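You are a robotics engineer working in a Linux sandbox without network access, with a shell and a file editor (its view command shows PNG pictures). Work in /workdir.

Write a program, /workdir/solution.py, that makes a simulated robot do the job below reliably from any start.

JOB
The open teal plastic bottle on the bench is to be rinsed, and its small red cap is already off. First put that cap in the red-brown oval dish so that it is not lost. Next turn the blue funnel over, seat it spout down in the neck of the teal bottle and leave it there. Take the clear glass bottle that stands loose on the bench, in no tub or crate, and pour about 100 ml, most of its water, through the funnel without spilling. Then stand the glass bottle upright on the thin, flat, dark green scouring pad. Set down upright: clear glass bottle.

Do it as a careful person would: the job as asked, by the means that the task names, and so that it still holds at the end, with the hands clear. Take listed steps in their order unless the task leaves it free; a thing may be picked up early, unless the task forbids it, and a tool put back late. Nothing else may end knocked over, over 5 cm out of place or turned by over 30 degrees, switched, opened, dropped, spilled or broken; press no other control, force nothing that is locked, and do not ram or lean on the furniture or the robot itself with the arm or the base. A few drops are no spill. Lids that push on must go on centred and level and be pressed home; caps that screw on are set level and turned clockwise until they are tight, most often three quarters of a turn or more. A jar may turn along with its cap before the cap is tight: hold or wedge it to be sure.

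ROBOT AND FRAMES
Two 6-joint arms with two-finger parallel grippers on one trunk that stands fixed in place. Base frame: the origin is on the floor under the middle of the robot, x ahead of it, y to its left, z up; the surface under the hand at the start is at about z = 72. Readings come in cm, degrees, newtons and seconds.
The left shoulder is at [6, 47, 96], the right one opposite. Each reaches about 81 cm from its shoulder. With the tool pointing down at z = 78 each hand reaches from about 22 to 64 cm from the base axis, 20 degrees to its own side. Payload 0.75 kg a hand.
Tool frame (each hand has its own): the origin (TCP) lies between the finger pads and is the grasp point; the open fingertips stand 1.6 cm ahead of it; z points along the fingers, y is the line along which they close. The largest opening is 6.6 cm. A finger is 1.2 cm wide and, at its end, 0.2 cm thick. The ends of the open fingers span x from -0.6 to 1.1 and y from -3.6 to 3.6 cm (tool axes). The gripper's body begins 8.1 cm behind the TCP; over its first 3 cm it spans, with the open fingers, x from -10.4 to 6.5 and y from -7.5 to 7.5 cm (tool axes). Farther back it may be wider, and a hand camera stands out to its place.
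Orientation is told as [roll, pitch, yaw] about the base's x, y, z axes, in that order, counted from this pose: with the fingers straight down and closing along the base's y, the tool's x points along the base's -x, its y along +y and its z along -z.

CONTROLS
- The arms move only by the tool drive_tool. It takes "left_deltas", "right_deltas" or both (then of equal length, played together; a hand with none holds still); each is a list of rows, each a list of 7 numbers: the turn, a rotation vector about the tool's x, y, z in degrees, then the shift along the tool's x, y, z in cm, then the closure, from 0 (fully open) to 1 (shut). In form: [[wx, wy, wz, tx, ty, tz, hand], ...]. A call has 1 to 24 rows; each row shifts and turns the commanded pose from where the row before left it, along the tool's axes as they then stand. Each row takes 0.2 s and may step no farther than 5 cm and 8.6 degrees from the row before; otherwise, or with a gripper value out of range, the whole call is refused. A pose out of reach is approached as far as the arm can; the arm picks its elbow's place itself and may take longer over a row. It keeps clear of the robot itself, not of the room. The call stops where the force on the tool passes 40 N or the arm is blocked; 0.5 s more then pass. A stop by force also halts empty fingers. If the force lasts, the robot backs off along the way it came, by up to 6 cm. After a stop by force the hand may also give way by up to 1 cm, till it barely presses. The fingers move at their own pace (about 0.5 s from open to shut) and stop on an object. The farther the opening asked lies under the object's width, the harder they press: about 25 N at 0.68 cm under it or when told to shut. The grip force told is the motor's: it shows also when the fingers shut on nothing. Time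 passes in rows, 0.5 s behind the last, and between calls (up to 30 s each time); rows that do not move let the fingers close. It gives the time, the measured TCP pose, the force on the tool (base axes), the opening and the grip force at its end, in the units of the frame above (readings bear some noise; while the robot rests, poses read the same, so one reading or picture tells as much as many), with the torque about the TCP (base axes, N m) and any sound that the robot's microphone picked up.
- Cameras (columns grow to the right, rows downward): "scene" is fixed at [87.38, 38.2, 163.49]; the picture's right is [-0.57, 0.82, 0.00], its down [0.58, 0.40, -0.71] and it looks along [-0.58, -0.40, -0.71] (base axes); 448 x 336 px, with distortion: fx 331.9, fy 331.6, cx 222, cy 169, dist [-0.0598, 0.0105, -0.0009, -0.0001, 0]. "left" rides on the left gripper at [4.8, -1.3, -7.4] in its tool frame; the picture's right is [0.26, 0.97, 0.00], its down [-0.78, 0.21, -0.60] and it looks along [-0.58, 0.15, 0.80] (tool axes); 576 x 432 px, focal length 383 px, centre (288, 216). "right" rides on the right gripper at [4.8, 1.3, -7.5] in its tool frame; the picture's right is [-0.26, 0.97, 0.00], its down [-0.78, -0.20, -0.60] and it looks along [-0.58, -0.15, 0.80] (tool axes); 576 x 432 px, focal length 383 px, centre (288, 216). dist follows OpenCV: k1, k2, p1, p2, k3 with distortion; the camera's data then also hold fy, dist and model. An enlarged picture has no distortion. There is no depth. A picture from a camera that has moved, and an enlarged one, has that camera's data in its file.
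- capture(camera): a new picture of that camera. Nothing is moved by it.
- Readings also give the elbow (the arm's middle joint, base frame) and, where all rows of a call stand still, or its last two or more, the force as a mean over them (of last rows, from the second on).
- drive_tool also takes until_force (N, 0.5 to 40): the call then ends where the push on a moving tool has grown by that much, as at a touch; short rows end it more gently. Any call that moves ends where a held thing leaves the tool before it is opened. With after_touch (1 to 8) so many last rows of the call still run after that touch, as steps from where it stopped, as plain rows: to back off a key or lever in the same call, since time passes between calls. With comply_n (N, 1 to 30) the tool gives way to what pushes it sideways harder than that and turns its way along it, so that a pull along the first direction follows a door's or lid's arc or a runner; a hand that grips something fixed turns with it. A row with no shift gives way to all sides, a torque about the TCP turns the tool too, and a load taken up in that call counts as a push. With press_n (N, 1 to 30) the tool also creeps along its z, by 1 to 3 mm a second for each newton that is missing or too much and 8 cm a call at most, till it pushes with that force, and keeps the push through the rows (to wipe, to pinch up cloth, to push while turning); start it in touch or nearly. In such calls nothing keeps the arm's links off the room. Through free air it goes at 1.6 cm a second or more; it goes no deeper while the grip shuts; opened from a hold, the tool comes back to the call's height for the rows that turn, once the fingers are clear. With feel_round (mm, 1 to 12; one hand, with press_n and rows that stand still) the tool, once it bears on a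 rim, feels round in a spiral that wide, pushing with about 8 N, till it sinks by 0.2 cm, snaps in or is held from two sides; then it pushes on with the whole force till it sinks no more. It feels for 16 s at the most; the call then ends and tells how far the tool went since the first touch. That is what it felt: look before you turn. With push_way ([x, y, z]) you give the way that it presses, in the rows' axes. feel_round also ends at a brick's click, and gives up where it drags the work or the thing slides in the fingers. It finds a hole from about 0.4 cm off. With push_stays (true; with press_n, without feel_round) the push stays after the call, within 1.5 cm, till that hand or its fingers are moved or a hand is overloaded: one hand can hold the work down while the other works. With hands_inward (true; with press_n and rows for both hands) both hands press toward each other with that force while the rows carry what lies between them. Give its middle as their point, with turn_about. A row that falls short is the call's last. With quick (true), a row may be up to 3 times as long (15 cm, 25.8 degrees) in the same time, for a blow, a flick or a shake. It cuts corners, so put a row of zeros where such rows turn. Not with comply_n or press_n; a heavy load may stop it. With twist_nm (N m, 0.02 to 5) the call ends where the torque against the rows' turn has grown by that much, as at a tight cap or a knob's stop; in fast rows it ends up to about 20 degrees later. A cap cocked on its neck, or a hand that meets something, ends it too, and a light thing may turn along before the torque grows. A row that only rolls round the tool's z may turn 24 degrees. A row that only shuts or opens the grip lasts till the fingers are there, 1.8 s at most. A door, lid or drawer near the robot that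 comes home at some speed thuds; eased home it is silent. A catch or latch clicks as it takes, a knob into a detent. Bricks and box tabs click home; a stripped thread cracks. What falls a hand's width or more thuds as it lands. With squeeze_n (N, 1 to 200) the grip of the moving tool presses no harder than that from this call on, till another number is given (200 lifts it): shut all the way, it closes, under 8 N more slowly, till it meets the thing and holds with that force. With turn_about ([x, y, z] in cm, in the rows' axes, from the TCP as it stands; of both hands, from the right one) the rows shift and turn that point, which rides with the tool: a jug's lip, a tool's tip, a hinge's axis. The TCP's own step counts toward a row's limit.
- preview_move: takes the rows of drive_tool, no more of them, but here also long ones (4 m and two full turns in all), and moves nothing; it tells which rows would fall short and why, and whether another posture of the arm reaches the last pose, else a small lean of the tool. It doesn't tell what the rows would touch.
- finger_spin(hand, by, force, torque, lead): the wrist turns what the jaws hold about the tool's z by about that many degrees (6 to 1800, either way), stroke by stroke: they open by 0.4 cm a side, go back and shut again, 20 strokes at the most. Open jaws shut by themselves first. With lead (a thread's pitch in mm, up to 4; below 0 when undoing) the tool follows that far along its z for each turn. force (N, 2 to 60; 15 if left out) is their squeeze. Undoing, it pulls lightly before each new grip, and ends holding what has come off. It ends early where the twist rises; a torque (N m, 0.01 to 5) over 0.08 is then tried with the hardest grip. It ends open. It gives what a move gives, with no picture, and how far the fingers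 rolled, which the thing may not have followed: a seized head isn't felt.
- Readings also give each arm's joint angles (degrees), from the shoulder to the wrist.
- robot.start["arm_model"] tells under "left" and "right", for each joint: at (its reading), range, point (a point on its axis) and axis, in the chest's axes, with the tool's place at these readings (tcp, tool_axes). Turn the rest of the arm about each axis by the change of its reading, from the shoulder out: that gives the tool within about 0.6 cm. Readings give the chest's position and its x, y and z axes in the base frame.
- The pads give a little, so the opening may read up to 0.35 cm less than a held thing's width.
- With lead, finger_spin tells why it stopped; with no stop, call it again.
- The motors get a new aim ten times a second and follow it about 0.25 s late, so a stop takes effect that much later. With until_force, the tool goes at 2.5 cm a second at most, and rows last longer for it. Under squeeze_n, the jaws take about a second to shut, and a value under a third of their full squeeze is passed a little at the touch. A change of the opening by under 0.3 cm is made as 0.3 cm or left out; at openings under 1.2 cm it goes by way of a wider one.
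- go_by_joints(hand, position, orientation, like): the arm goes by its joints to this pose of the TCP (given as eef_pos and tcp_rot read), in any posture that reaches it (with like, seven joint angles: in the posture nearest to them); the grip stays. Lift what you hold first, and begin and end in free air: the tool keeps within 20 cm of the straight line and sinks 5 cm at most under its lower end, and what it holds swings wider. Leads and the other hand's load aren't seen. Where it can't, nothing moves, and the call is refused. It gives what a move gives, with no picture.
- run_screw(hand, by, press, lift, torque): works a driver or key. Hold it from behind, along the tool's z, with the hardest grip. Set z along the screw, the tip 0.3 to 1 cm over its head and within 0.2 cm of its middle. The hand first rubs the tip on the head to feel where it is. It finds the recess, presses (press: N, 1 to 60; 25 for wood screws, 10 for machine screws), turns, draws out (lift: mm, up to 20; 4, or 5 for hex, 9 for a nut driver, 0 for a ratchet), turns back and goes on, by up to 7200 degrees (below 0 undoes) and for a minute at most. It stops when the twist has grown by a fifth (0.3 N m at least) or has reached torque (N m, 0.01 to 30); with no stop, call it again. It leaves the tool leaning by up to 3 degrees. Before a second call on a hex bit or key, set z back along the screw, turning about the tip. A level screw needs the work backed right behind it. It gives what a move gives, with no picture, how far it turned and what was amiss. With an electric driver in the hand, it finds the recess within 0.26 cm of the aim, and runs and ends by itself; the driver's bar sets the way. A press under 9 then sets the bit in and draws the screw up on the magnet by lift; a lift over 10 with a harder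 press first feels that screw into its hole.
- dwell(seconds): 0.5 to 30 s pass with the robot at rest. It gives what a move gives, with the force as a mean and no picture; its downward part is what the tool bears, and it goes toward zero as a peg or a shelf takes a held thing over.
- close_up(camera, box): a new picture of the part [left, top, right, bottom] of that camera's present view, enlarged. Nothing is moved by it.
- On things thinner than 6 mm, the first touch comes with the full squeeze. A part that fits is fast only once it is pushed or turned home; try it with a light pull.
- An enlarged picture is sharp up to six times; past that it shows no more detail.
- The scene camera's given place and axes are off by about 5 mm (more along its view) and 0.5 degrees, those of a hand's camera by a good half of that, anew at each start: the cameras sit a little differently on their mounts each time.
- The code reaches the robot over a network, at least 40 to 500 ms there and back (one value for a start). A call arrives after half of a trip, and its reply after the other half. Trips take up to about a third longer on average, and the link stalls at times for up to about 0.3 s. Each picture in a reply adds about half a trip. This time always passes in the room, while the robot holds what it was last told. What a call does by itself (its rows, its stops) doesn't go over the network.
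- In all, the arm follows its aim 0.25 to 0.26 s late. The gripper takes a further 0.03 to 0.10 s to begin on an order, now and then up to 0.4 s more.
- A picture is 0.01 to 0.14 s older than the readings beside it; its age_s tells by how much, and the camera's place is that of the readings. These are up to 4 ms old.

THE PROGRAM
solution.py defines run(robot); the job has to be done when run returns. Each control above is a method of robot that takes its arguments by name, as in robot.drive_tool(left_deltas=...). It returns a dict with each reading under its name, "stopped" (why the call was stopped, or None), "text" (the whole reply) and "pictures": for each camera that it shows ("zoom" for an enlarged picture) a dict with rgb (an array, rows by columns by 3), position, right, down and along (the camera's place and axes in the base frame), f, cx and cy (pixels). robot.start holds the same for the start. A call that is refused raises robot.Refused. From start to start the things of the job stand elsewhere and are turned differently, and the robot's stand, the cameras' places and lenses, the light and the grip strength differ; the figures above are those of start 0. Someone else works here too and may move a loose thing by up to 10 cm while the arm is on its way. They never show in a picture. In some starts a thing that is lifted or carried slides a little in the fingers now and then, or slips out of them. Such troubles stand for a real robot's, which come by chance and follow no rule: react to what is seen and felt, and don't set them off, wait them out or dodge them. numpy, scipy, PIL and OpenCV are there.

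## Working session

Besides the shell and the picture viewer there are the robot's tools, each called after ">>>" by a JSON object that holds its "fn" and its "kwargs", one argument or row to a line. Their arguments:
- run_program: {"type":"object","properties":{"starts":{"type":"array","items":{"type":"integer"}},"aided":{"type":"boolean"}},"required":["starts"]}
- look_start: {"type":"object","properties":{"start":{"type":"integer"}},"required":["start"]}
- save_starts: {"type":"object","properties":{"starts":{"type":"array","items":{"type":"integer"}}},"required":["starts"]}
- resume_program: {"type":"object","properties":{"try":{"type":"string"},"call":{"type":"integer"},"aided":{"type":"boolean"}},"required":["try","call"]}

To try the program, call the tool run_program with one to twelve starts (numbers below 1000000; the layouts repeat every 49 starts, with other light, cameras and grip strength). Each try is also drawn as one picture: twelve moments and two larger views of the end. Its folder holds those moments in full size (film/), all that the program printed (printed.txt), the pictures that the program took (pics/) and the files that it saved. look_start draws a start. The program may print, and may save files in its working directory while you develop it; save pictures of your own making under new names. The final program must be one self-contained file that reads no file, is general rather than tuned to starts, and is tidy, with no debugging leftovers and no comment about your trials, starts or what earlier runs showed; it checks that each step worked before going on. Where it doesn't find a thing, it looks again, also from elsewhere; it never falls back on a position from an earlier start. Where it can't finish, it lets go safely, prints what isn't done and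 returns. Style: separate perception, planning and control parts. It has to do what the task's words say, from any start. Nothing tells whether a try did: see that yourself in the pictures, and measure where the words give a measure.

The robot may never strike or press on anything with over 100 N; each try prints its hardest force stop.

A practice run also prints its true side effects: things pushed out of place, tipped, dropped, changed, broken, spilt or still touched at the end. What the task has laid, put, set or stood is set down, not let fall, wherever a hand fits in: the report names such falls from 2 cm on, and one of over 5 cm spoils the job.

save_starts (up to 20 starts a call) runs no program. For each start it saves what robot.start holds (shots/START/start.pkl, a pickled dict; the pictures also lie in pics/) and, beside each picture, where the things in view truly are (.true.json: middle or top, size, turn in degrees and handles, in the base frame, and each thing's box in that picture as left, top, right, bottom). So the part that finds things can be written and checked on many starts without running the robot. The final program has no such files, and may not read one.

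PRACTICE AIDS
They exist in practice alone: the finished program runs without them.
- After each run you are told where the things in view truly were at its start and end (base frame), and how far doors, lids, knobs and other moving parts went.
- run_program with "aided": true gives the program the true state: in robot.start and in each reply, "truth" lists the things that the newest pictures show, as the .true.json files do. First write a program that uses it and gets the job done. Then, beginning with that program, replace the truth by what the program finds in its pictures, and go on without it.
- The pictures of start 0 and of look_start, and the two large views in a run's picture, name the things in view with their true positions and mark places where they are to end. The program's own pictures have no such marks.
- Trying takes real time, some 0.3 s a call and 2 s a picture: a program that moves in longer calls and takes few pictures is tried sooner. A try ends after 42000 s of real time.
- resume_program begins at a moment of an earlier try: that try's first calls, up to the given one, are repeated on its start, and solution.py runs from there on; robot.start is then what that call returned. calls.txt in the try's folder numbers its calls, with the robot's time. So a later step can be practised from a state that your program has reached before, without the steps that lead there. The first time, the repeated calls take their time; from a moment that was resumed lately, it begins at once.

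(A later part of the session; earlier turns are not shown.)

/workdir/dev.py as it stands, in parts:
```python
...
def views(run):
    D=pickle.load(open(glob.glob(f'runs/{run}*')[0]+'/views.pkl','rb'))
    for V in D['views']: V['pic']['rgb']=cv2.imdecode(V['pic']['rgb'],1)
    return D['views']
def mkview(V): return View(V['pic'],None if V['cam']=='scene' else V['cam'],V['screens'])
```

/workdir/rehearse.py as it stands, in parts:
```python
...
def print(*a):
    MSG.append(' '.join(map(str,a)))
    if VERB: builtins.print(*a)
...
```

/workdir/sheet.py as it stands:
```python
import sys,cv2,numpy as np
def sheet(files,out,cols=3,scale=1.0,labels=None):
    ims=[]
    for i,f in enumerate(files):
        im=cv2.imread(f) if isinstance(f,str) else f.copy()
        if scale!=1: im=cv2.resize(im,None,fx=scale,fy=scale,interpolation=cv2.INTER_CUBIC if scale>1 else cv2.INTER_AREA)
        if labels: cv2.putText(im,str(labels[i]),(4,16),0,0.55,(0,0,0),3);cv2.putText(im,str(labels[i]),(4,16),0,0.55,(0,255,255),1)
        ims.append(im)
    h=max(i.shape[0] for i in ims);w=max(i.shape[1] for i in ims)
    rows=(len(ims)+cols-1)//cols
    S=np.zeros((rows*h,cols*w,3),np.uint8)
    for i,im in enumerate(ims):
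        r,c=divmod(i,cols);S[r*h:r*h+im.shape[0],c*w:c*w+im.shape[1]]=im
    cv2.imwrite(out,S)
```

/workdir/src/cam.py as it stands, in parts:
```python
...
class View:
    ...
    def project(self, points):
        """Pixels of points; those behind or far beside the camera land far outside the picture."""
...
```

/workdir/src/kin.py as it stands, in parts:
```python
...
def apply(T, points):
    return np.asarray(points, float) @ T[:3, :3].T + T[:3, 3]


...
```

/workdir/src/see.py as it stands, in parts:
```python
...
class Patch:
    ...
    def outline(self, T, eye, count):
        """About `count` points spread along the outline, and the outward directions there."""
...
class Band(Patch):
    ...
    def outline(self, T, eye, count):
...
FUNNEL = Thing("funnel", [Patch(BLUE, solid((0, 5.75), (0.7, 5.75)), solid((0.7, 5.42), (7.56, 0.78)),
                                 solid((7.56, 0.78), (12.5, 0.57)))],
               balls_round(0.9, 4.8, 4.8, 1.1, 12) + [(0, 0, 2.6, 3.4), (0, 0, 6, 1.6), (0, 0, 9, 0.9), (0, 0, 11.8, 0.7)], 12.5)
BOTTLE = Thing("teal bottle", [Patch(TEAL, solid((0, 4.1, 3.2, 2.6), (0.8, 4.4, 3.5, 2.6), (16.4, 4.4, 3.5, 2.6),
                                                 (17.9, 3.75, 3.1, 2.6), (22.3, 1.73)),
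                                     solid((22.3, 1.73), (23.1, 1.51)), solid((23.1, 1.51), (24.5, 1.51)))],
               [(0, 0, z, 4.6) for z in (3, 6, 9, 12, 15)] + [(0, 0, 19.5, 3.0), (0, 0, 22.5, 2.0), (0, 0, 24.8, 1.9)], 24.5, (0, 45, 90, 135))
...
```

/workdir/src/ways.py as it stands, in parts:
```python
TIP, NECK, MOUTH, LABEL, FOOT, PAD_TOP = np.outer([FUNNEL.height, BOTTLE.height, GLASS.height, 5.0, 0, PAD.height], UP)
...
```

View /workdir/tmp/a.png

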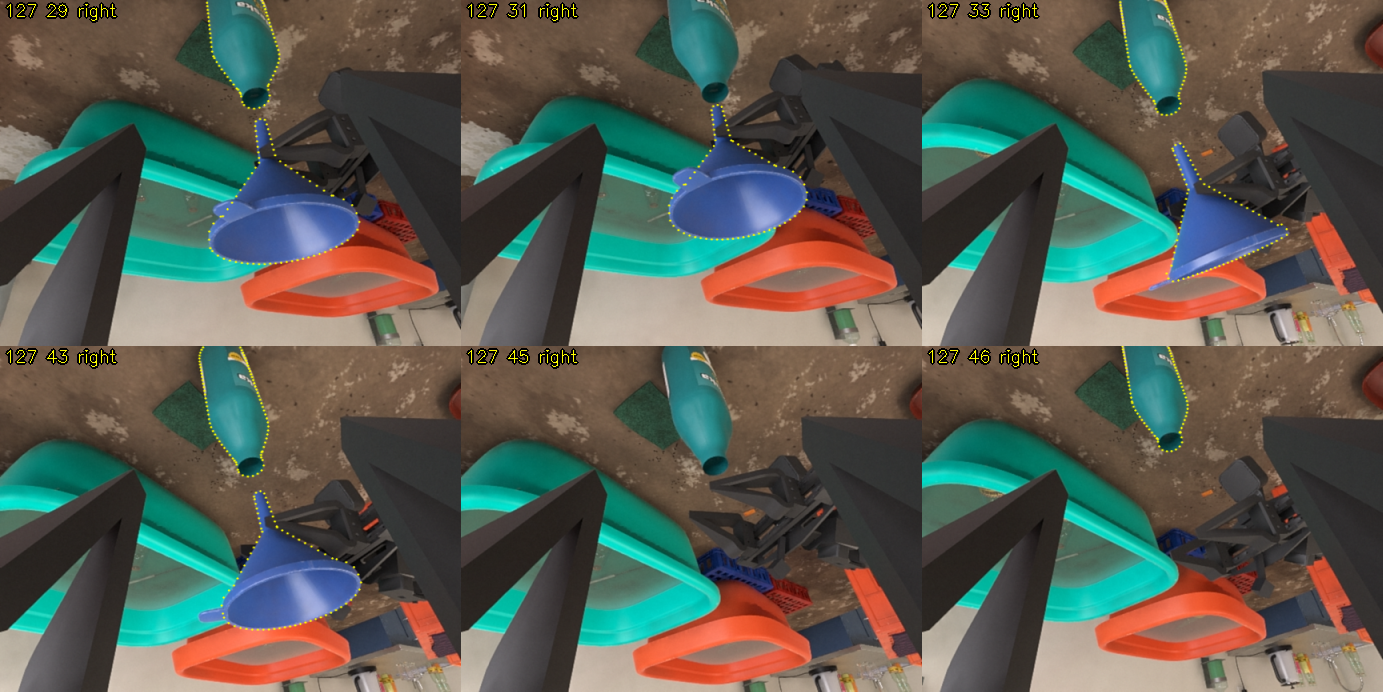

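```bash
cd /workdir && sed -n 58,103p runs/041_start127/trace.txt | cut -c1-200; cat src/hook.py; cat t_ins.py; ls runs/041_start127
```

```text
[117s c56] close_in left funnel   
  v17 c58 left track funnel: [62.03 19.93 70.07] ax [-0.02 -0.03  1.  ] sup 1.00 vis 0.21 
  v18 c61 left track funnel: [62.86 19.79 70.46] ax [-0.02 -0.05  1.  ] sup 1.02 vis 0.47 
  v19 c64 left track funnel: [63.   20.13 70.73] ax [-0.   -0.06  1.  ] sup 0.96 vis 0.50 
  v20 c66 left track funnel: [62.77 20.43 70.73] ax [ 0.01 -0.07  1.  ] sup 0.95 vis 0.50 
  plan left 1.2 [  39.   39.   71.  -58.  -44. -127.] [21.9 33.9 23.5 28.4 23.4] 0.1s
[139s c75] line_up left funnel
  plan left 1.2 [  39.   39.   71.  -58.  -44. -127.] [21.9 33.9 23.5 28.4 23.4] 0.1s
  plan right 0.5 [45.  4. 64. -0. 87.  0.] [23.5 10.9 45.  38.3 29. ] 0.1s
  v21 c79 right track funnel: [ 49.83  -1.47 118.47] ax [ 0.01 -0.04 -1.  ] sup 0.93 vis 1.00 
  v21 c79 right track teal bottle: [51.23 -2.47 72.89] ax [-0.05 -0.01  1.  ] sup 0.90 vis 0.56 
  v22 c80 scene track funnel: [ 51.2   -5.29 114.04] ax [-0.06 -0.07 -1.  ] sup 0.71 vis 1.00 
  v22 c80 scene track teal bottle: [50.34 -5.62 71.35] ax [ 0.01 -0.    1.  ] sup 0.55 vis 0.88 
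  OFFSET funnel -> teal bottle [-0.62 -1.12 -7.99] expected [-0.16 -0.26 -7.05]
  v23 c83 right track funnel: [ 49.74  -2.49 113.95] ax [ 0.   -0.05 -1.  ] sup 0.85 vis 1.00 
  v23 c83 right track teal bottle: [51.09 -2.58 73.43] ax [-0.07 -0.02  1.  ] sup 0.91 vis 0.54 
  v24 c84 scene track funnel: [ 51.28  -5.69 110.43] ax [-0.06 -0.06 -1.  ] sup 0.70 vis 1.00 
  v24 c84 scene track teal bottle: NONE
  OFFSET funnel -> teal bottle [-0.32 -0.05 -3.59] expected [-0.03  0.03 -3.53]
  v25 c87 right track funnel: [ 48.77  -3.58 113.81] ax [ 0.05  0.02 -1.  ] sup 0.81 vis 1.00 
  v25 c87 right track teal bottle: [51.21 -2.5  73.23] ax [-0.06 -0.02  1.  ] sup 0.92 vis 0.53 
  v26 c88 scene track funnel: [ 50.3   -6.52 110.68] ax [-0.    0.02 -1.  ] sup 0.72 vis 1.00 
  v26 c88 scene track teal bottle: NONE
  OFFSET funnel -> teal bottle [ 0.27  0.26 -3.66] expected [ 0.07  0.01 -3.5 ]
  plan right 3.3 [  8.  15.  89.  57.  76. -98.] [ 7.8 12.6 31.  33.8  6.1] 0.1s
  v27 c90 right track funnel: [ 49.51  -5.98 112.6 ] ax [ 0.09 -0.   -1.  ] sup 0.89 vis 1.00 
  v27 c90 right track teal bottle: [53.54 -6.34 72.15] ax [-0.1   0.02  0.99] sup 1.00 vis 0.31 
  v28 c91 scene track funnel: [ 50.07  -6.75 110.44] ax [-0.01  0.01 -1.  ] sup 0.71 vis 1.00 
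  v28 c91 scene track teal bottle: NONE
  v25 c87 right track funnel: [ 48.77  -3.58 113.81] ax [ 0.05  0.02 -1.  ] sup 0.81 vis 1.00 
  v25 c87 right track teal bottle: [51.26 -2.44 73.18] ax [-0.06 -0.02  1.  ] sup 0.92 vis 0.53 
  OFFSET funnel -> teal bottle [ 0.4   0.33 -3.75] expected [ 0.27  0.26 -3.66]
  plan right 1.2 [45.  4. 65. -1. 87.  0.] [23.2 10.6 44.6 37.9 28.8] 0.0s
  v29 c93 right track funnel: [ 48.52  -3.6  113.97] ax [ 0.05  0.03 -1.  ] sup 0.88 vis 1.00 
  v29 c93 right track teal bottle: [50.9  -2.57 73.5 ] ax [-0.07 -0.03  1.  ] sup 0.85 vis 0.63 
  v30 c94 scene track funnel: [ 50.03  -6.66 110.65] ax [-0.01  0.01 -1.  ] sup 0.73 vis 1.00 
  v30 c94 scene track teal bottle: [50.24 -5.47 71.59] ax [0.04 0.01 1.  ] sup 0.48 vis 0.92 
  v27 c90 right track funnel: [ 49.51  -5.98 112.6 ] ax [ 0.09 -0.   -1.  ] sup 0.89 vis 1.00 
  v27 c90 right track teal bottle: [53.49 -6.37 72.18] ax [-0.1   0.01  0.99] sup 1.00 vis 0.32 
  v25 c87 right track funnel: [ 48.77  -3.58 113.81] ax [ 0.05  0.02 -1.  ] sup 0.81 vis 1.00 
  v25 c87 right track teal bottle: [51.35 -2.4  73.  ] ax [-0.06 -0.02  1.  ] sup 0.92 vis 0.53 
  OFFSET funnel -> teal bottle [ 0.43  0.2  -3.76] expected [ 0.4   0.33 -3.75]
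  v31 c104 right track funnel: [ 49.02  -3.28 112.03] ax [ 0.07  0.03 -1.  ] sup 0.81 vis 1.00 
  still there True (0.85, array([ 0.35,  0.2 , -2.14]))
  v32 c105 right track teal bottle: [51.25 -2.37 73.33] ax [-0.08 -0.03  1.  ] sup 0.84 vis 0.60 
  still there True (1.5,)

# ---- development hook (not in the final program)
import pickle as _pk, time as _tm
np.set_printoptions(precision=2, suppress=True, linewidth=200)
_LOG = []; _VIEWS = []; _ROBOT = [None]; _NAMES = {CAP: 'lid', DISH: 'soap dish', FUNNEL: 'funnel', BOTTLE: 'thick bleach bottle', GLASS: 'dirty bottle', PAD: 'scouring pad'}
_out = open('trace.txt', 'w')
_print = print
def print(*a):
    _print(*a, file=_out, flush=True)
    if str(a[0])[:1] not in ' [' and not str(a[0]).startswith(('SOUND', 'STOP')): _print(' '.join(map(str, a))[:90])
class _Spy:
    def __init__(s, r): s.r = r; s.start = r.start; s.Refused = r.Refused; s.n = 0; s.t = 0; s.truth = r.start.get('truth')
    def __getattr__(s, name):
        def call(**k):
            rep = getattr(s.r, name)(**k); s.n += 1; s.t = rep.get('time', s.t); s.text = rep.get('text', '')
            if name == 'drive_tool':
                d = 'left' if 'left_deltas' in k else 'right'; _LOG.append((s.n, d, rep[d + '_joint angles'], rep[d + '_ft_force'], rep[d + '_ft_torque'], rep['stopped'], len(k[d + '_deltas']), rep[d + '_finger_gap']))
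            if rep.get('truth'): s.truth = rep['truth']
            if rep.get('stopped'): print('STOP', s.n, rep['stopped'][:75], *[(k, rep[k + '_eef_pos'], rep[k + '_ft_force'], rep[k + '_joint angles']) for k in ('left', 'right') if k + ' hand' in rep['stopped']])
            if 'sound' in rep and rep['sound']: print('SOUND', s.n, rep['sound'])
            return rep
        return call
_vinit = View.__init__
def _init(self, picture, hand=None, screens=()):
    _vinit(self, picture, hand, screens); self.id = len(_VIEWS); r = _ROBOT[0]
    _VIEWS.append(dict(pic={k: (cv2.imencode('.png', np.ascontiguousarray(v, np.uint8))[1] if k == 'rgb' else v) for k, v in picture.items()}, cam=hand.side if hand else 'scene', screens=list(screens), call=r.n, truth=r.truth,
                       T=hand.pose.copy() if hand else None, gap=hand.gap if hand else None, hold=hand.hold if hand else None, seen=[]))
View.__init__ = _init
def _wrap(f):
    def g(view, thing, *a, **k):
        s = f(view, thing, *a, **k); V = _VIEWS[view.id]
        V['seen'].append((f.__name__, thing.name, None if s is None else s.T, None if s is None else s.support, a[0] if f.__name__ == 'track' else None))
        if s is not None:
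            err = ''
            for t in V['truth'] or []:
                if t['name'] == _NAMES.get(thing) and f.__name__ == 'spot': err = f"err {s.T[:2, 3] - np.array(t['centre'][:2]) + (about_z(t['yaw'])[:2, 0] if thing is FUNNEL else 0)}"
            print(f"  v{view.id} c{V['call']} {V['cam']} {f.__name__} {thing.name}: {s.T[:3, 3]} ax {s.T[:3, 2]} sup {s.support:.2f} vis {s.in_view:.2f} {err}")
        elif f.__name__ == 'track': print(f"  v{view.id} c{V['call']} {V['cam']} track {thing.name}: NONE")
        return s
    return g
spot = _wrap(spot); track = _wrap(track)
_tih = slid_glass
def slid_glass(view, T):
    s = _tih(view, T); V = _VIEWS[view.id]; V['seen'].append(('hand', GLASS.name, s, 1, T))
    print(f"  v{view.id} c{V['call']} in hand:", None if s is None else apply(inverse(view.hand.pose) @ s, GLASS_GRIP)); return s
_rw = water_surface
def water_surface(view, T, *a):
    r = _rw(view, T, *a); print(f'  WATER v{view.id} tilt {lean(T):.1f}', r and f'V {water_volume(*r):.1f} misread {np.degrees(np.arccos(r[0][2])) - lean(T):.1f}'); return r
_cid = cap_in_dish
def cap_in_dish(view, dish):
    s = _cid(view, dish); print('  cap in dish', s and (apply(inverse(dish), s.T[:3, 3]), round(s.support, 2))); return s
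_ob = offset_between
def offset_between(views, a, b, spread):
    r = _ob(views, a, b, spread); print('  OFFSET', a[0].name, '->', b[0].name, r and r[0], 'expected', apply(*b[1:]) - apply(*a[1:])); return r
def PROBE(job, tag):
    print('  PROBE', tag, f'true tilt {lean(job.right.pose @ job.right.hold) + job.gauge.misread:.1f} left {job.water_left:.1f} wanted {job.water_wanted:.1f} misread {job.gauge.misread:.1f} bias {job.gauge.bias:.2f}')
    if tag == 'peak' and job.water_left > 60: v = job.hand_view(job.left); _VIEWS[v.id].update(tag='peak')
def _trace(cls, name):
    f = getattr(cls, name)
    def g(self, *a, **k):
        r = _ROBOT[0]; print(f'[{r.t:.0f}s c{r.n}] {name}', *[getattr(x, 'side', getattr(getattr(x, 'thing', x), 'name', '')) for x in a]); return f(self, *a, **k)
    setattr(cls, name, g)
for _n in ('survey', 'hunt', 'inspect', 'pick', 'close_in', 'let_go', 'cap_into_dish', 'seat_funnel', 'pour', 'stand_glass', 'line_up', 'recover', 'set_down','hand_over'):
    if hasattr(Job, _n): _trace(Job, _n)
_choose = Planner.choose; _DEPTH = [0]
def _ch(self, options, skip=(), *a, **k):
    t = _tm.process_time(); _DEPTH[0] += 1; p = _choose(self, options, skip, *a, **k); _DEPTH[0] -= 1
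    if not _DEPTH[0]: print('  plan', self.arm.side, *(p and (f'{p.cost:.1f}', np.round(p.path[-1]), np.round(self.gaps(p.path[-1], skip), 1)) or [None]), f'{_tm.process_time() - t:.1f}s')
    return p
Planner.choose = _ch
_st = Station.seen_again
def _still(self, thing, *a):
    r = _st(self, thing, *a); print('  still there', r, a[1:]); return r
Station.seen_again = _still
_fol = Arm.follow
def _follow(self, path, speed=3.0, **k):
    q0 = self.q.copy()
    try: _fol(self, path, speed, **k)
    finally:
        if np.abs(self.q - path[-1]).max() > 12: print('  OFFPATH', self.side, np.round(q0), '->', np.round(path).tolist(), 'got', np.round(self.q), 'off', np.round(distance(self.pose, self.command), 1), _ROBOT[0].text[:300].replace('\n', ' | '))
Arm.follow = _follow
_run = run; _JOB = []
_jinit = Job.__init__
def _ji(self, robot): _JOB.append(self); _jinit(self, robot)
Job.__init__ = _ji
def run(robot):
    _ROBOT[0] = _Spy(robot)
    try:
        _run(_ROBOT[0]); job = _JOB[0]
        if job.water_left is not None and job.right.load is None and job.left.load is None:
            T = job.room.poses[GLASS]
            for a in (job.right, job.left):
                if job.aim(a, [apply(T, 2 * UP)], 18, 60, [], []):
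                    v = job.hand_view(a); _VIEWS[v.id].update(tag='end', glass=T); job.rest(a); break
    finally:
        _pk.dump(dict(views=_VIEWS, free=_JOB[0].room.free, extra=_LOG), open('views.pkl', 'wb')); _out.close()
from dev import *
import glob
np.set_printoptions(precision=2,suppress=True,linewidth=200)
ims=[]
for f in sorted(glob.glob('runs/036_*/views.pkl')):
    Vs=views(f.split('/')[1])
    for i,V in enumerate(Vs):
        if [n for k,n,*_ in V['seen']]==['teal bottle'] and V['seen'][0][0]=='track':
            A=Vs[i-2]; a={n:T for k,n,T,*_ in A['seen']}; v=mkview(V)
            s=track(v,FUNNEL,shifted(a['funnel'],-2.5*UP),2.0,tilt=6); b=V['seen'][0][2]
            print(f[5:17],'before',apply(a['teal bottle'],NECK)-apply(a['funnel'],TIP),'moved',s and (apply(s.T,TIP)-apply(a['funnel'],TIP),s.T[:3,3]-a['funnel'][:3,3],round(s.support,2)),'bottle',apply(b,NECK)-apply(a['teal bottle'],NECK))
            u,w=v.project(apply(b,NECK)).astype(int); pad=lambda im: cv2.resize(np.pad(im,((60,60),(60,60),(0,0)))[w+20:w+140,u+20:u+100],None,fx=1.6,fy=1.6)
            ims.append(np.vstack([pad(mkview(A).rgb),pad(v.rgb)]))
cv2.imwrite('tmp/a.png',np.hstack(ims)[...,::-1])
calls.txt
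film
film.png
pics
printed.txt
solution.py
trace.txt
views.pkl
```

```bash
cd /workdir && cat src/see.py
```

```text
def ring(height, a, b=None, squareness=2.0, count=48):
    t = np.linspace(0, 2 * np.pi, count, endpoint=False)
    c, s = np.cos(t), np.sin(t)
    x, y = np.sign(c) * np.abs(c) ** (2 / squareness), np.sign(s) * np.abs(s) ** (2 / squareness)
    return np.c_[a * x, (a if b is None else b) * y, np.full(count, float(height))]


def solid(*rings):
    """A convex body, given by its level sections."""
    return np.vstack([ring(*r) for r in rings])


def horizon(points, eye):
    """Corners of a convex body's outline as seen from `eye`, and the outward normals of the edges that follow them."""
    d = points - eye
    d /= np.linalg.norm(d, axis=1, keepdims=True)
    middle = unit(d.mean(0))
    u = unit(np.cross(middle, [0.3, 0.5, 0.81]))
    flat = np.c_[d @ u, d @ np.cross(middle, u)] / np.maximum(d @ middle, 0.02)[:, None]
    order = cv2.convexHull((flat * 1000).astype(np.float32), returnPoints=False)[:, 0]
    normals = np.cross(d[order], np.roll(d[order], -1, 0))
    normals /= np.linalg.norm(normals, axis=1, keepdims=True) + 1e-15
    return points[order], normals * -np.sign(normals @ middle)[:, None]


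class Patch:
    """A region of one colour: the union of some convex bodies."""

    def __init__(self, colour, *bodies):
        self.colour, self.bodies = colour, bodies

    def outline(self, T, eye, count):
        """About `count` points spread along the outline, and the outward directions there."""
        hulls = [horizon(apply(T, body), eye) for body in self.bodies]
        runs = [np.r_[0, np.cumsum(np.linalg.norm(np.cross(np.roll(p, -1, 0) - p, p - eye), axis=1))] for p, _ in hulls]
        step = sum(run[-1] for run in runs) / count
        points, normals = [], []
        for k, ((corners, outward), run) in enumerate(zip(hulls, runs)):
            at = np.interp(np.arange(0, run[-1], step), run, np.arange(len(run)))
            edge = np.minimum(at.astype(int), len(corners) - 1)
            p = corners[edge] + (at - edge)[:, None] * (np.roll(corners, -1, 0) - corners)[edge]
            beside = p + 0.08 * outward[edge] - eye
            free = np.ones(len(p), bool)
            for _, other in hulls[:k] + hulls[k + 1:]:
                free &= (beside @ other.T).max(1) > 0
            points.append(p[free])
            normals.append(outward[edge][free])
        return np.vstack(points), np.vstack(normals)


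class Band(Patch):
    """The near half of a strip round a cylinder."""

    def __init__(self, colour, radius, low, high):
        super().__init__(colour)
        self.radius, self.low, self.high = radius, low, high

    def outline(self, T, eye, count):
        x, y, _ = apply(inverse(T), eye)
        half = np.arccos(min(self.radius / np.hypot(x, y), 0.99))
        along = np.arctan2(y, x) + half * np.linspace(-0.75, 0.75, count // 4)
        points, edges, ways = [], [], []
        for a, heights, up in ((along, self.high, 1), (along, self.low, -1),
                               (np.arctan2(y, x) + half, np.linspace(self.low + 0.3, self.high - 0.3, count // 4), 0),
                               (np.arctan2(y, x) - half, np.linspace(self.low + 0.3, self.high - 0.3, count // 4), 0)):
            a, heights = np.broadcast_arrays(a, heights)
            out = np.c_[np.cos(a), np.sin(a), 0 * a]
            points.append(self.radius * out + heights[:, None] * UP)
            edges.append(np.cross(UP, out) if up else 0 * out + UP)
            ways.append(0 * out + up * UP if up else out)
        points, edges, ways = apply(T, np.vstack(points)), np.vstack(edges) @ T[:3, :3].T, np.vstack(ways) @ T[:3, :3].T
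        normals = np.cross(edges, points - eye)
        normals /= np.linalg.norm(normals, axis=1, keepdims=True)
        return points, normals * np.sign(np.sum(normals * ways, 1))[:, None]


class Thing:
    """What the program knows of a thing. Its frame lies in the middle of its foot, z up."""

    def __init__(self, name, patches, balls, height, yaws=(0,), enough=0.55, mass=0.0):
        self.name, self.patches, self.height, self.yaws, self.enough, self.mass = name, patches, height, yaws, enough, mass
        self.balls = np.array(balls, float)


def balls_round(height, a, b, radius, count):
    return [(*p, radius) for p in ring(height, a, b, count=count)]


RED = Colour((-14, -8, 7, 11), (100, 135), (35, 55))
RED_BROWN = Colour((-2, 3, 14, 19), (80, 115), (20, 35))
BLUE = Colour((200, 210, 250, 262), (25, 55))
TEAL = Colour((156, 166, 196, 206), (30, 60), (8, 16), too_vivid=(185, 235))
DARK_GREEN = Colour((100, 118, 163, 172), (30, 50))
YELLOW_GREEN = Colour((35, 41, 120, 135), (85, 125), (30, 50))
CUSHION = Colour((230, 245, 345, 355), (20, 40), (5, 12))
GEAR_COLOURS = Colour((-20, -10, 20, 26), (140, 170)), Colour((140, 150, 240, 250), (130, 160))

CAP = Thing("red cap", [Patch(RED, solid((0, 1.77), (2.6, 1.64), (2.8, 1.54)))], [(0, 0, 1.4, 2.0)], 2.8, enough=0.72)
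DISH = Thing("oval dish", [Patch(RED_BROWN, solid((0, 6.8, 3.4, 2.8), (2.8, 8.4, 4.8, 2.8)))],
             balls_round(1.7, 7.4, 4.0, 1.3, 16), 3.0, range(0, 180, 20))
FUNNEL = Thing("funnel", [Patch(BLUE, solid((0, 5.75), (0.7, 5.75)), solid((0.7, 5.42), (7.56, 0.78)),
                                 solid((7.56, 0.78), (12.5, 0.57)))],
               balls_round(0.9, 4.8, 4.8, 1.1, 12) + [(0, 0, 2.6, 3.4), (0, 0, 6, 1.6), (0, 0, 9, 0.9), (0, 0, 11.8, 0.7)], 12.5)
BOTTLE = Thing("teal bottle", [Patch(TEAL, solid((0, 4.1, 3.2, 2.6), (0.8, 4.4, 3.5, 2.6), (16.4, 4.4, 3.5, 2.6),
                                                 (17.9, 3.75, 3.1, 2.6), (22.3, 1.73)),
                                     solid((22.3, 1.73), (23.1, 1.51)), solid((23.1, 1.51), (24.5, 1.51)))],
               [(0, 0, z, 4.6) for z in (3, 6, 9, 12, 15)] + [(0, 0, 19.5, 3.0), (0, 0, 22.5, 2.0), (0, 0, 24.8, 1.9)], 24.5, (0, 45, 90, 135))
GLASS = Thing("glass bottle", [Band(YELLOW_GREEN, 2.95, 3.1, 6.66)],
              [(0, 0, z, 3.2) for z in (2.5, 5, 7.5, 10, 13, 16)] + [(0, 0, 19, 2.2), (0, 0, 21.5, 1.9)], 22.8, enough=0.42, mass=0.5)
PAD = Thing("scouring pad", [Patch(DARK_GREEN, solid((0, 6.25, 4.4, 30), (0.5, 6.25, 4.4, 30)))], [(0, 0, 0, 0.5)], 0.5, range(0, 180, 20))
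THINGS = (BOTTLE, GLASS, FUNNEL, DISH, CAP, PAD)


def finger_bodies(gap):
    """The two fingers as convex bodies in the tool's frame."""
    corners = np.array([(-0.3, 0, 1.7), (1.15, 0, 1.7), (-0.3, 0.35, 1.7), (1.15, 0.35, 1.7),
                        (-1.3, 0, -4), (2.6, 0, -4), (-1.3, 2.4, -4), (2.6, 2.4, -4), (-1.6, 0, -7), (2.6, 0, -7)])
    return [(corners + [0, gap / 2 - 0.08, 0]) * [1, side, 1] for side in (1, -1)]


class Sighting:
    """A thing's pose as one view shows it; `support` is the share of its outline in view that lies on an edge."""

    def __init__(self, T, view, support, in_view):
        self.T, self.view, self.support, self.in_view = T, view, support, in_view
        self.range = np.linalg.norm(T[:3, 3] - view.eye)
        self.doubt = 1.3 if view.hand is None else 0.4 + 0.05 * self.range


def search(view, thing, places, turns, keep):
    """The likeliest poses among these places and turns, by the thing's colour inside and outside its outline."""
    patch = thing.patches[0]
    likeness = view.likeness(patch.colour)
    tiles = np.round((places - places.mean(0)) / 12.0)
    found = []
    for tile in np.unique(tiles, axis=0):
        here = places[np.all(tiles == tile, axis=1)]
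        for R in turns:
            points, normals = patch.outline(pose(R, here.mean(0)), view.eye, 64)
            points, middle = points - here.mean(0), points.mean(0) - here.mean(0)
            tinted = view.sample(likeness, here[:, None] + (points[::4] + middle) / 2).mean(1)
            tinted += view.sample(likeness, here[:, None] + (points - 0.4 * normals)[::2]).mean(1)
            some = here[tinted > 0.1]
            if len(some):
                at = some[:, None] + points
                shown = view.sample(view.open, at)
                inner, outer = view.sample(likeness, at - 0.4 * normals), view.sample(likeness, at + 0.7 * normals)
                core = view.sample(likeness, (at + some[:, None] + middle) / 2)
                score = np.sum(shown * (0.8 * inner + 0.2 * core - 0.7 * outer), 1) / (shown.sum(1) + 0.15 * len(points))
                found.append((score.max(), pose(R, some[score.argmax()])))
    best = []
    for score, T in sorted(found, key=lambda a: -a[0]):
        if score > 0.12 and len(best) < keep and all(distance(T, other)[0] > 4 for other in best):
            best.append(T)
    return best


def edges_near(view, colour, points, normals, reach):
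    """How far along the normals (pixels) the colour ends, and how clearly."""
    scale = np.linalg.norm(points - view.eye, axis=1) / view.f
    step = max(0.25, reach / 12)
    width = max(3, round(1.5 / step))
    t = step * np.arange(-12 - width, 13 + width)
    line = points[:, None] + normals[:, None] * (scale[:, None] * t)[..., None]
    total = np.cumsum(view.sample(view.likeness(colour), line), 1)
    inner, outer = (total[:, width:-width] - total[:, :-2 * width]) / width, (total[:, 2 * width:] - total[:, width:-width]) / width
    t = t[width:-width]
    shown = view.sample(view.open, line)
    shown = shown[:, :-2 * width] * shown[:, 2 * width:] > 0.98
    strength = (inner - outer) * shown
    best = np.argmax(strength * (1 - 0.4 * (t / reach) ** 2), 1)
    rows = np.arange(len(points))
    if reach > 3:
        return t[best] + step / 2, strength[rows, best]
    rgb = view.sample(view.smooth, line)
    contrast = np.linalg.norm(rgb[:, width + 2:2 - width] - rgb[:, width - 2:-2 - width], axis=-1)
    sharp = np.argmax(contrast * (np.abs(t - t[best][:, None]) < 2.1), 1)
    return t[sharp], strength[rows, best]


def fit(view, thing, start, slack=(3.0, 1.5, 4.0), reach=1.5):
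    """Fit a thing's outline to a view. `slack` is how far it may be from `start`: across and along its axis (cm), and in tilt."""
    T, middle = start, [0, 0, thing.height / 2]
    (across, along, tilt), axes = slack, start[:3, :3]
    prior = 1 / np.array([across, across, along, *np.radians([tilt, tilt, 30.0 if len(thing.yaws) > 1 else 0.01])])
    widest = reach * view.f / np.linalg.norm(apply(T, middle) - view.eye)
    for pixels in [r for r in (48, 24, 24, 12, 12, 6, 6) if r < max(1.5 * widest, 7)] + [3, 3]:
        rows, offsets, shown, total = [], [], 0, 0
        centre = apply(T, middle)
        for patch in thing.patches:
            points, normals = patch.outline(T, view.eye, 160)
            offset, strength = edges_near(view, patch.colour, points, normals, pixels)
            gain = view.f / np.linalg.norm(points - view.eye, axis=1)
            rows.append((np.c_[normals @ axes, np.cross(points - centre, normals) @ axes] * gain[:, None])[strength > 0.3])
            offsets.append(offset[strength > 0.3])
            shown, total = shown + view.shows(points).sum(), total + len(points)
        J, e = np.vstack(rows), np.concatenate(offsets)
        if len(e) < 8:
            return Sighting(T, view, 0.0, shown / total)
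        moved = np.r_[(centre - apply(start, middle)) @ axes, np.radians(rotvec(axes.T @ T[:3, :3]))]
        x = np.zeros(6)
        for spread in (pixels, pixels / 2, pixels / 3, pixels / 4, pixels / 4):
            w = 0.1 / (pixels / 4) ** 2 / (1 + ((e - J @ x) / spread) ** 2)
            x = np.linalg.solve(J.T @ (J * w[:, None]) + np.diag(prior ** 2), J.T @ (w * e) - prior ** 2 * moved)
        R = axes @ from_rotvec(np.degrees(moved[3:] + x[3:]))
        T = pose(R, centre + axes @ x[:3] - R @ middle)
    tolerance = 1.2 + 0.04 * np.linalg.norm(J[:, :3], axis=1)
    return Sighting(T, view, np.sum(np.abs(e - J @ x) < tolerance) / max(shown, 1), shown / total)


def spot(view, thing, places):
    """A sighting of a thing that stands on the bench at one of the places, or None."""
    slack = (3.0, 0.6, 1.0) if view.hand is None else (3.0, 2.0, 4.0)
    seen = [fit(view, thing, T, slack) for T in search(view, thing, places, [about_z(yaw) for yaw in thing.yaws], 3)]
    seen = [s for s in seen if s.support > thing.enough and s.in_view > 0.55 and abs(s.T[2, 3] - BENCH) < 1.5 + 0.07 * s.range]
    return max(seen, key=lambda s: s.support, default=None)


def track(view, thing, T, spread, turns=None, tilt=4.0):
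    """A sighting of a thing within about `spread` cm of where it is expected, or None."""
    steps = np.linspace(-spread, spread, 17)
    across = np.stack(np.meshgrid(steps, steps), -1).reshape(-1, 2) @ view.frame[:3, :2].T
    along = spread * unit(T[:3, 3] - view.eye)
    starts = [start for depth in (0, -0.6, 0.6)
              for start in search(view, thing, T[:3, 3] + depth * along + across, turns or [T[:3, :3]], 1)]
    seen = [fit(view, thing, start, (spread, spread, tilt), reach) for start in starts + [T] for reach in (0.5, 1.2)]
    seen = [s for s in seen if s.support > 0.45 and s.in_view > 0.1 and distance(s.T, T)[0] < 2 * spread + 0.03 * s.range]
    return max(seen, key=lambda s: s.support - 0.02 * distance(s.T, T)[0] / spread, default=None)


def near_wall(view, T, radius, heights, angles):
    """A table of points on a cylinder about the z axis of T, in that frame; the angles count from the side facing the camera."""
    x, y, _ = apply(inverse(T), view.eye)
    z, angle = np.meshgrid(heights, np.arctan2(y, x) + angles, indexing="ij")
    return np.stack([radius * np.cos(angle), radius * np.sin(angle), z], -1)


def slid_glass(view, T):
    """The pose of the held glass bottle, which may have slid along its axis since it was at T, or None."""
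    label, slides = GLASS.patches[0], np.arange(-4.0, 4.5, 0.025)
    wall = near_wall(view, T, label.radius, label.high + slides, np.linspace(-0.7, 0.7, 40))
    total = np.cumsum(view.sample(view.likeness(label.colour), apply(T, wall)).mean(1))
    top_edge = (total[12:-24] - total[:-36]) / 12 - (total[36:] - total[12:-24]) / 24
    return T @ pose(np.eye(3), slides[12 + top_edge.argmax()] * UP) if top_edge.max() > 0.4 else None


Offset = namedtuple("Offset", "vector pairs")


def offset_between(views, first, second, spread):
    """From a point on one thing to a point on another, each given as (thing, expected pose, point), by the views that show both.

    A camera's own error cancels in this. Returns the offset with each such view's two sightings, or None."""
    weight, total, pairs = np.zeros((3, 3)), np.zeros(3), []
    for view in views:
        a, b = (track(view, thing, T, spread, tilt=6.0) for thing, T, _ in (first, second))
        if a and b:
            start, end = apply(a.T, first[2]), apply(b.T, second[2])
            ray = unit(end - view.eye)
            W = np.eye(3) - (1 - (5 / b.range) ** 2) * np.outer(ray, ray)
            weight, total = weight + W, total + W @ (end - start)
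            pairs.append((a, b))
    return Offset(np.linalg.solve(weight, total), pairs) if pairs else None


def parallax(offset):
    """The widest angle between the views that went into an offset."""
    rays = np.array([unit(seen.T[:3, 3] - seen.view.eye) for seen, _ in offset.pairs])
    return np.degrees(np.arccos(min(np.abs(rays @ rays.T).min(), 1.0)))


def cap_in_dish(view, dish):
    """A sighting of the cap on the floor of the dish, against which it stands out by its brightness alone, or None."""
    floor = apply(dish, np.vstack([ring(0.5, a, a / 2) for a in (2, 4, 6)]))
    dark = np.median(view.sample(view.hsv[2], floor[:, None])[view.shows(floor)]) if view.shows(floor).any() else 255.0
    bright = Colour((-14, -8, 12, 16), (80, 110), (1.2 * dark, 1.45 * dark))
    top = Thing(CAP.name, [Patch(bright, solid((2.6, 1.64), (2.8, 1.56)))], CAP.balls, CAP.height)
    places = apply(dish, bench_grid((-6, 6.1), (-3, 3.1), 0.4).reshape(-1, 3) + (0.4 - BENCH) * UP)
    seen = [fit(view, top, T, (1.0, 0.7, 4.0), 0.5) for T in search(view, top, places, [dish[:3, :3]], 2)]
    return max((s for s in seen if s.support > 0.45 and s.in_view > 0.5), key=lambda s: s.support, default=None)


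def bench_grid(xs, ys, step):
    return np.stack(np.meshgrid(np.arange(*xs, step), np.arange(*ys, step), BENCH, indexing="ij"), -1)[:, :, 0]


def find_clutter(views, cells, poses):
    """The bench cells that every view of them shows covered by crates or tubs, which are large and strongly coloured.

    `poses` are those of the job's things, which do not count."""
    seen, bare = np.zeros(cells.shape[:2], bool), np.zeros(cells.shape[:2], bool)
    for view in views:
        for thing, T in poses.items():
            view.screen(apply(T, np.vstack(thing.patches[0].bodies or [solid((0, 3), (thing.height, 2))])), 8 if view.hand else 3)
        gear = np.zeros_like(view.open)
        for colour in GEAR_COLOURS:
            vivid = cv2.morphologyEx(np.uint8(view.likeness(colour) * view.open > 0.5), cv2.MORPH_OPEN, np.ones((3, 3), np.uint8))
            for contour in cv2.findContours(vivid, cv2.RETR_EXTERNAL, cv2.CHAIN_APPROX_SIMPLE)[0]:
                if cv2.contourArea(cv2.convexHull(contour)) > (0.06 * view.f) ** 2:
                    cv2.fillConvexPoly(gear, cv2.convexHull(contour), 1.0)
        shown, covered = view.shows(cells), view.sample(gear, cells) > 0.5
        seen |= shown & covered
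        bare |= shown & ~covered & (view.sample(cv2.blur(view.likeness(CUSHION), (9, 9)), cells) < 0.2)
    for T in poses.values():
        bare |= np.linalg.norm(cells - T[:3, 3], axis=-1) < 10
    taken = cv2.morphologyEx(np.uint8(seen & ~bare & (cells[..., 0] > BENCH_EDGE)), cv2.MORPH_OPEN, np.ones((3, 3), np.uint8))
    _, blobs = cv2.connectedComponents(taken)
    return taken * (np.bincount(blobs.ravel()) > 25)[blobs]
```

```bash
cd /workdir && cat dev.py | head -40; cat > t_neck.py <<'EOF'
from dev import *
import sys
np.set_printoptions(precision=2,suppress=True,linewidth=200)
Vs=views(sys.argv[1]); ims=[]
last=None
for i in map(int,sys.argv[2].split(',')):
    V=Vs[i]; v=mkview(V); a={n:T for k,n,T,*_ in V['seen'] if T is not None}
    P=apply(a['funnel'],TIP) if 'funnel' in a else apply(a['teal bottle'],NECK)
    d=np.linalg.norm(P-v.eye); h=int(5*v.f/d); u,w=v.project(P).astype(int)
    im=np.pad(v.rgb,((200,200),(200,200),(0,0)))[w+200-h:w+200+h,u+200-h:u+200+h]; s=400/(2*h)
    im=cv2.resize(im,(400,400),interpolation=cv2.INTER_CUBIC)
    for th in (FUNNEL,BOTTLE):
        if th.name in a:
            pts,_=th.patches[0].outline(a[th.name],v.eye,260)
            for x,y in v.project(pts): cv2.circle(im,(int((x+.5-u+h)*s),int((y+.5-w+h)*s)),1,(255,255,0),-1)
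    cv2.putText(im,f'{i} {V["cam"]}',(4,16),0,0.55,(255,255,255),1); ims.append(im)
    print(i,V['cam'],'eye',v.eye,{n:(apply(T,TIP) if n=='funnel' else apply(T,NECK)) for n,T in a.items() if n in('funnel','teal bottle')})
while len(ims)%4: ims.append(0*ims[0])
cv2.imwrite('tmp/a.png',np.vstack([np.hstack(ims[k:k+4]) for k in range(0,len(ims),4)])[...,::-1])
EOF
python t_neck.py 041_start127 25,26,27,28,29,30,31,32; cat src/ways.py
```

```text
import pickle,json,sys,glob,os
for _f in ('kin','cam','see','water','plan','ways','arm'): exec(open(f'/workdir/src/{_f}.py').read())
from sheet import sheet
np.set_printoptions(precision=2,suppress=True,linewidth=170)
def rectify(v,base,z0,z1,half,ppc=40,axis=UP,grid=True):
    base=np.array(base,float); side=unit(np.cross(base-v.eye,axis))
    zs=np.arange(z1,z0,-1/ppc); ys=np.arange(-half,half,1/ppc)
    G=base+zs[:,None,None]*axis+ys[None,:,None]*side
    uv=v.project(G).astype(np.float32)
    im=cv2.remap(np.ascontiguousarray(v.rgb[...,::-1]),uv[...,0],uv[...,1],cv2.INTER_CUBIC)
    if grid:
        for z in range(int(np.ceil(z0)),int(z1)+1):
            r=int(round((z1-z)*ppc)); cv2.putText(im,str(z),(0,r+4),0,.4,(255,255,0),1)
            for y in range(-int(half),int(half)+1): cv2.circle(im,(int(round((y+half)*ppc)),r),1,(0,0,255) if y==0 else (255,255,0),-1)
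    return im
def logview(l):
    return View(l['pic'],screens=[apply(l['T'],b) for b in finger_bodies(l['gap'])] if l['cam']!='scene' else ())
def overlay(v,items,scale=1,shade=True):
    im=np.ascontiguousarray(v.rgb[...,::-1]).copy()
    if shade:
        e=cv2.morphologyEx(v.open,cv2.MORPH_GRADIENT,np.ones((2,2),np.uint8))>0; im[e]=(255,0,255)
    im=cv2.resize(im,None,fx=scale,fy=scale,interpolation=cv2.INTER_CUBIC)
    for thing,T in items:
        for p in thing.patches:
            for u in v.project(p.outline(T,v.eye,120)[0]):
                u=(u+0.5)*scale-0.5
                if abs(u).max()<5000: cv2.circle(im,(int(round(u[0]*16)),int(round(u[1]*16))),12,(0,255,255),-1,cv2.LINE_AA,4)
    return im
def load(run): return pickle.load(open(glob.glob(f'runs/{run}*')[0]+'/log.pkl','rb'))
def runpic(run,name):
    d=glob.glob(f'runs/{run}*')[0]; p=json.load(open(f'{d}/pics/{name}.json')); p['rgb']=cv2.imread(f'{d}/pics/{name}.png')[...,::-1]; return p
BYNAME={t.name:t for t in list(globals().values()) if isinstance(t,Thing)}
def views(run):
    D=pickle.load(open(glob.glob(f'runs/{run}*')[0]+'/views.pkl','rb'))
    for V in D['views']: V['pic']['rgb']=cv2.imdecode(V['pic']['rgb'],1)
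    return D['views']
def mkview(V): return View(V['pic'],None if V['cam']=='scene' else V['cam'],V['screens'])
25 right eye [ 30.9  -20.01 123.16] {'funnel': array([ 49.38,  -3.27, 101.33]), 'teal bottle': array([49.83, -2.84, 97.45])}
26 scene eye [109.75  87.28 234.29] {'funnel': array([50.27, -6.25, 98.18])}
27 right eye [ 46.92 -34.05 105.21] {'funnel': array([ 50.66,  -6.  , 100.16]), 'teal bottle': array([51.04, -6.1 , 96.55])}
28 scene eye [109.75  87.28 234.29] {'funnel': array([49.97, -6.57, 97.94])}
29 right eye [ 31.25 -19.58 121.75] {'funnel': array([ 49.16,  -3.25, 101.49]), 'teal bottle': array([49.21, -3.26, 97.93])}
30 scene eye [109.75  87.28 234.29] {'funnel': array([49.93, -6.47, 98.15]), 'teal bottle': array([51.28, -5.31, 96.07])}
31 right eye [ 31.11 -19.68 122.18] {'funnel': array([49.88, -2.88, 99.57])}
32 right eye [ 31.11 -19.68 122.18] {'teal bottle': array([49.35, -3.15, 97.74])}
TIP, NECK, MOUTH, LABEL, FOOT, PAD_TOP = np.outer([FUNNEL.height, BOTTLE.height, GLASS.height, 5.0, 0, PAD.height], UP)
SEAT = pose(about_y(180.0), 33.25 * UP)  # the seated funnel in the teal bottle's frame
GLASS_GRIP = 7.8 * UP
OUTFLOW = MOUTH + [0, 0.17, 0]  # the glass bottle pours while its water stands above this point


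def cap_grips():
    """Grips are (cost, the tool's pose in the thing's frame, stations on the way in)."""
    return [(abs(90 - dip) / 30, pose(R, 2.55 * UP), [-back * R[:, 2] for back in (10, 5)])
            for azimuth, dip in product(range(-180, 180, 15), (90, 75, 60, 48, 105, 120)) for R in [tool_axes(azimuth, dip)]]


def funnel_grips():
    """Nearly level grips on the spout, so that a roll of the wrist turns the funnel over."""
    return [(dip / 10, pose(R, 8.7 * UP), [-back * R[:, 2] for back in (12, 8, 4.5, 2)])
            for azimuth, dip in product(range(-180, 180, 10), (6, 10)) for R in [tool_axes(azimuth, dip)]]


def glass_grips():
    """Grips just above the label, from which the hand's camera sees the water."""
    return [(abs(dip - 20) / 5, pose(tool_axes(azimuth, dip), GLASS_GRIP + 0.7 * ahead), [-back * ahead for back in (13, 8.5, 4.5)])
            for azimuth, dip in product(range(-180, 180, 10), (20, 25)) for ahead in [about_z(azimuth)[:, 0]]]


def centred(hold):
    """A round thing's pose in the tool's frame once the fingers have shut on it, turned so that the hand comes from its -x side."""
    axis = unit(hold[:3, 2] * [1, 0, 1])
    return pose(np.c_[np.cross([0, 1, 0], axis), [0, 1, 0], axis], hold[:3, 3] * [1, 0, 1])


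def glass_slide(hold):
    """How far the glass bottle has slid down in the fingers."""
    return inverse(hold)[2, 3] - GLASS_GRIP[2]


def setting_ways(height):
    """Ways are (cost, the load's key poses about its goal, label)."""
    return [(0, [shifted(T, 9 * UP), T], T) for yaw in range(0, 360, 12) for T in [pose(about_z(yaw), height * UP)]]


def funnel_ways():
    over = [pose(about_z(yaw) @ about_y(180.0), TIP) for yaw in range(0, 360, 8)]
    return [(0, [shifted(T, 7 * UP), shifted(T, -UP), shifted(T, -UP - 9 * T[:3, 0])], T) for T in over]


def pouring_ways():
    return [(0, [tipped(yaw, tilt) for tilt in (0, 35, 70, 85, 100)] + [rolled(tipped(yaw, 80), -25)], yaw) for yaw in range(-90, 120, 10)]


def standing_ways(lengthwise):
    """In the middle of the pad or, where the hand has no room there, towards one of its ends.

    They slope down and away from the robot, so that the shoulder need not rise on them."""
    return [(5 * abs(end), [shifted(T, 9 * UP - 6 * T[:3, 0]), shifted(T, 4 * UP), T, shifted(T, -9 * T[:3, 0])], T)
            for yaw, end in product(range(0, 360, 10), (0, 1, -1)) for T in [pose(about_z(yaw), 2.4 * end * lengthwise)]]


def tipped(yaw, tilt):
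    """The glass bottle's pose about the middle of the funnel's rim, tipped to its left by `tilt` degrees."""
    R = about_z(yaw) @ turn([1, 0, 0], -tilt)
    if tilt < 70:
        return pose(R, apply(tipped(yaw, 70), GLASS_GRIP) + 9 * ramp(tilt, 70, 0) * UP - R @ GLASS_GRIP)
    mouth = about_z(yaw) @ [0, -2.0, np.interp(tilt, (70, 80, 90), (7.5, 5.4, 4.4))]
    return pose(R, mouth - R @ MOUTH)


def rolled(T, degrees):
    """The glass bottle rolled about its axis, which shows its underside to the hand's camera, and shifted so that the wrist stays."""
    return shifted(T, abs(degrees) * (0.34 * UP - 0.07 * T[:3, 0])) @ pose(about_z(degrees), FOOT)


def pouring_tilt(volume):
    """The tilt at which the glass bottle pours till this many millilitres are left."""
    tilts = np.arange(101.0, 80.0, -0.5)
    ups = [turn([1, 0, 0], -tilt)[2] for tilt in tilts]
    return np.interp(volume, [water_volume(up, up @ OUTFLOW) for up in ups], tilts)


# A thing, the hands that may take it, its grips, the finger gaps that mean it is held and the squeeze for it;
# the point on it that goes to a goal on a target, the ways about that goal, the things that it may touch there,
# and the mass that has to be raised on those ways.
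Errand = namedtuple("Errand", "thing sides grips widths squeeze point target goal ways skip lifted", defaults=[0.0])
CAP_TO_DISH = Errand(CAP, ("left", "right"), cap_grips(), (3.0, 3.9), 12, FOOT, DISH, FOOT, setting_ways(0.9), [DISH])
FUNNEL_TO_NECK = Errand(FUNNEL, ("left", "right"), funnel_grips(), (1.0, 2.4), 200, TIP, BOTTLE, NECK, funnel_ways(), [BOTTLE])
GLASS_TO_FUNNEL = Errand(GLASS, ("right",), glass_grips(), (4.8, 6.0), 200, LABEL, FUNNEL, FOOT, pouring_ways(), [], GLASS.mass)
GLASS_TO_PAD = Errand(GLASS, ("right", "left"), glass_grips(), (4.8, 6.0), 200, FOOT, PAD, PAD_TOP, None, [PAD])
```

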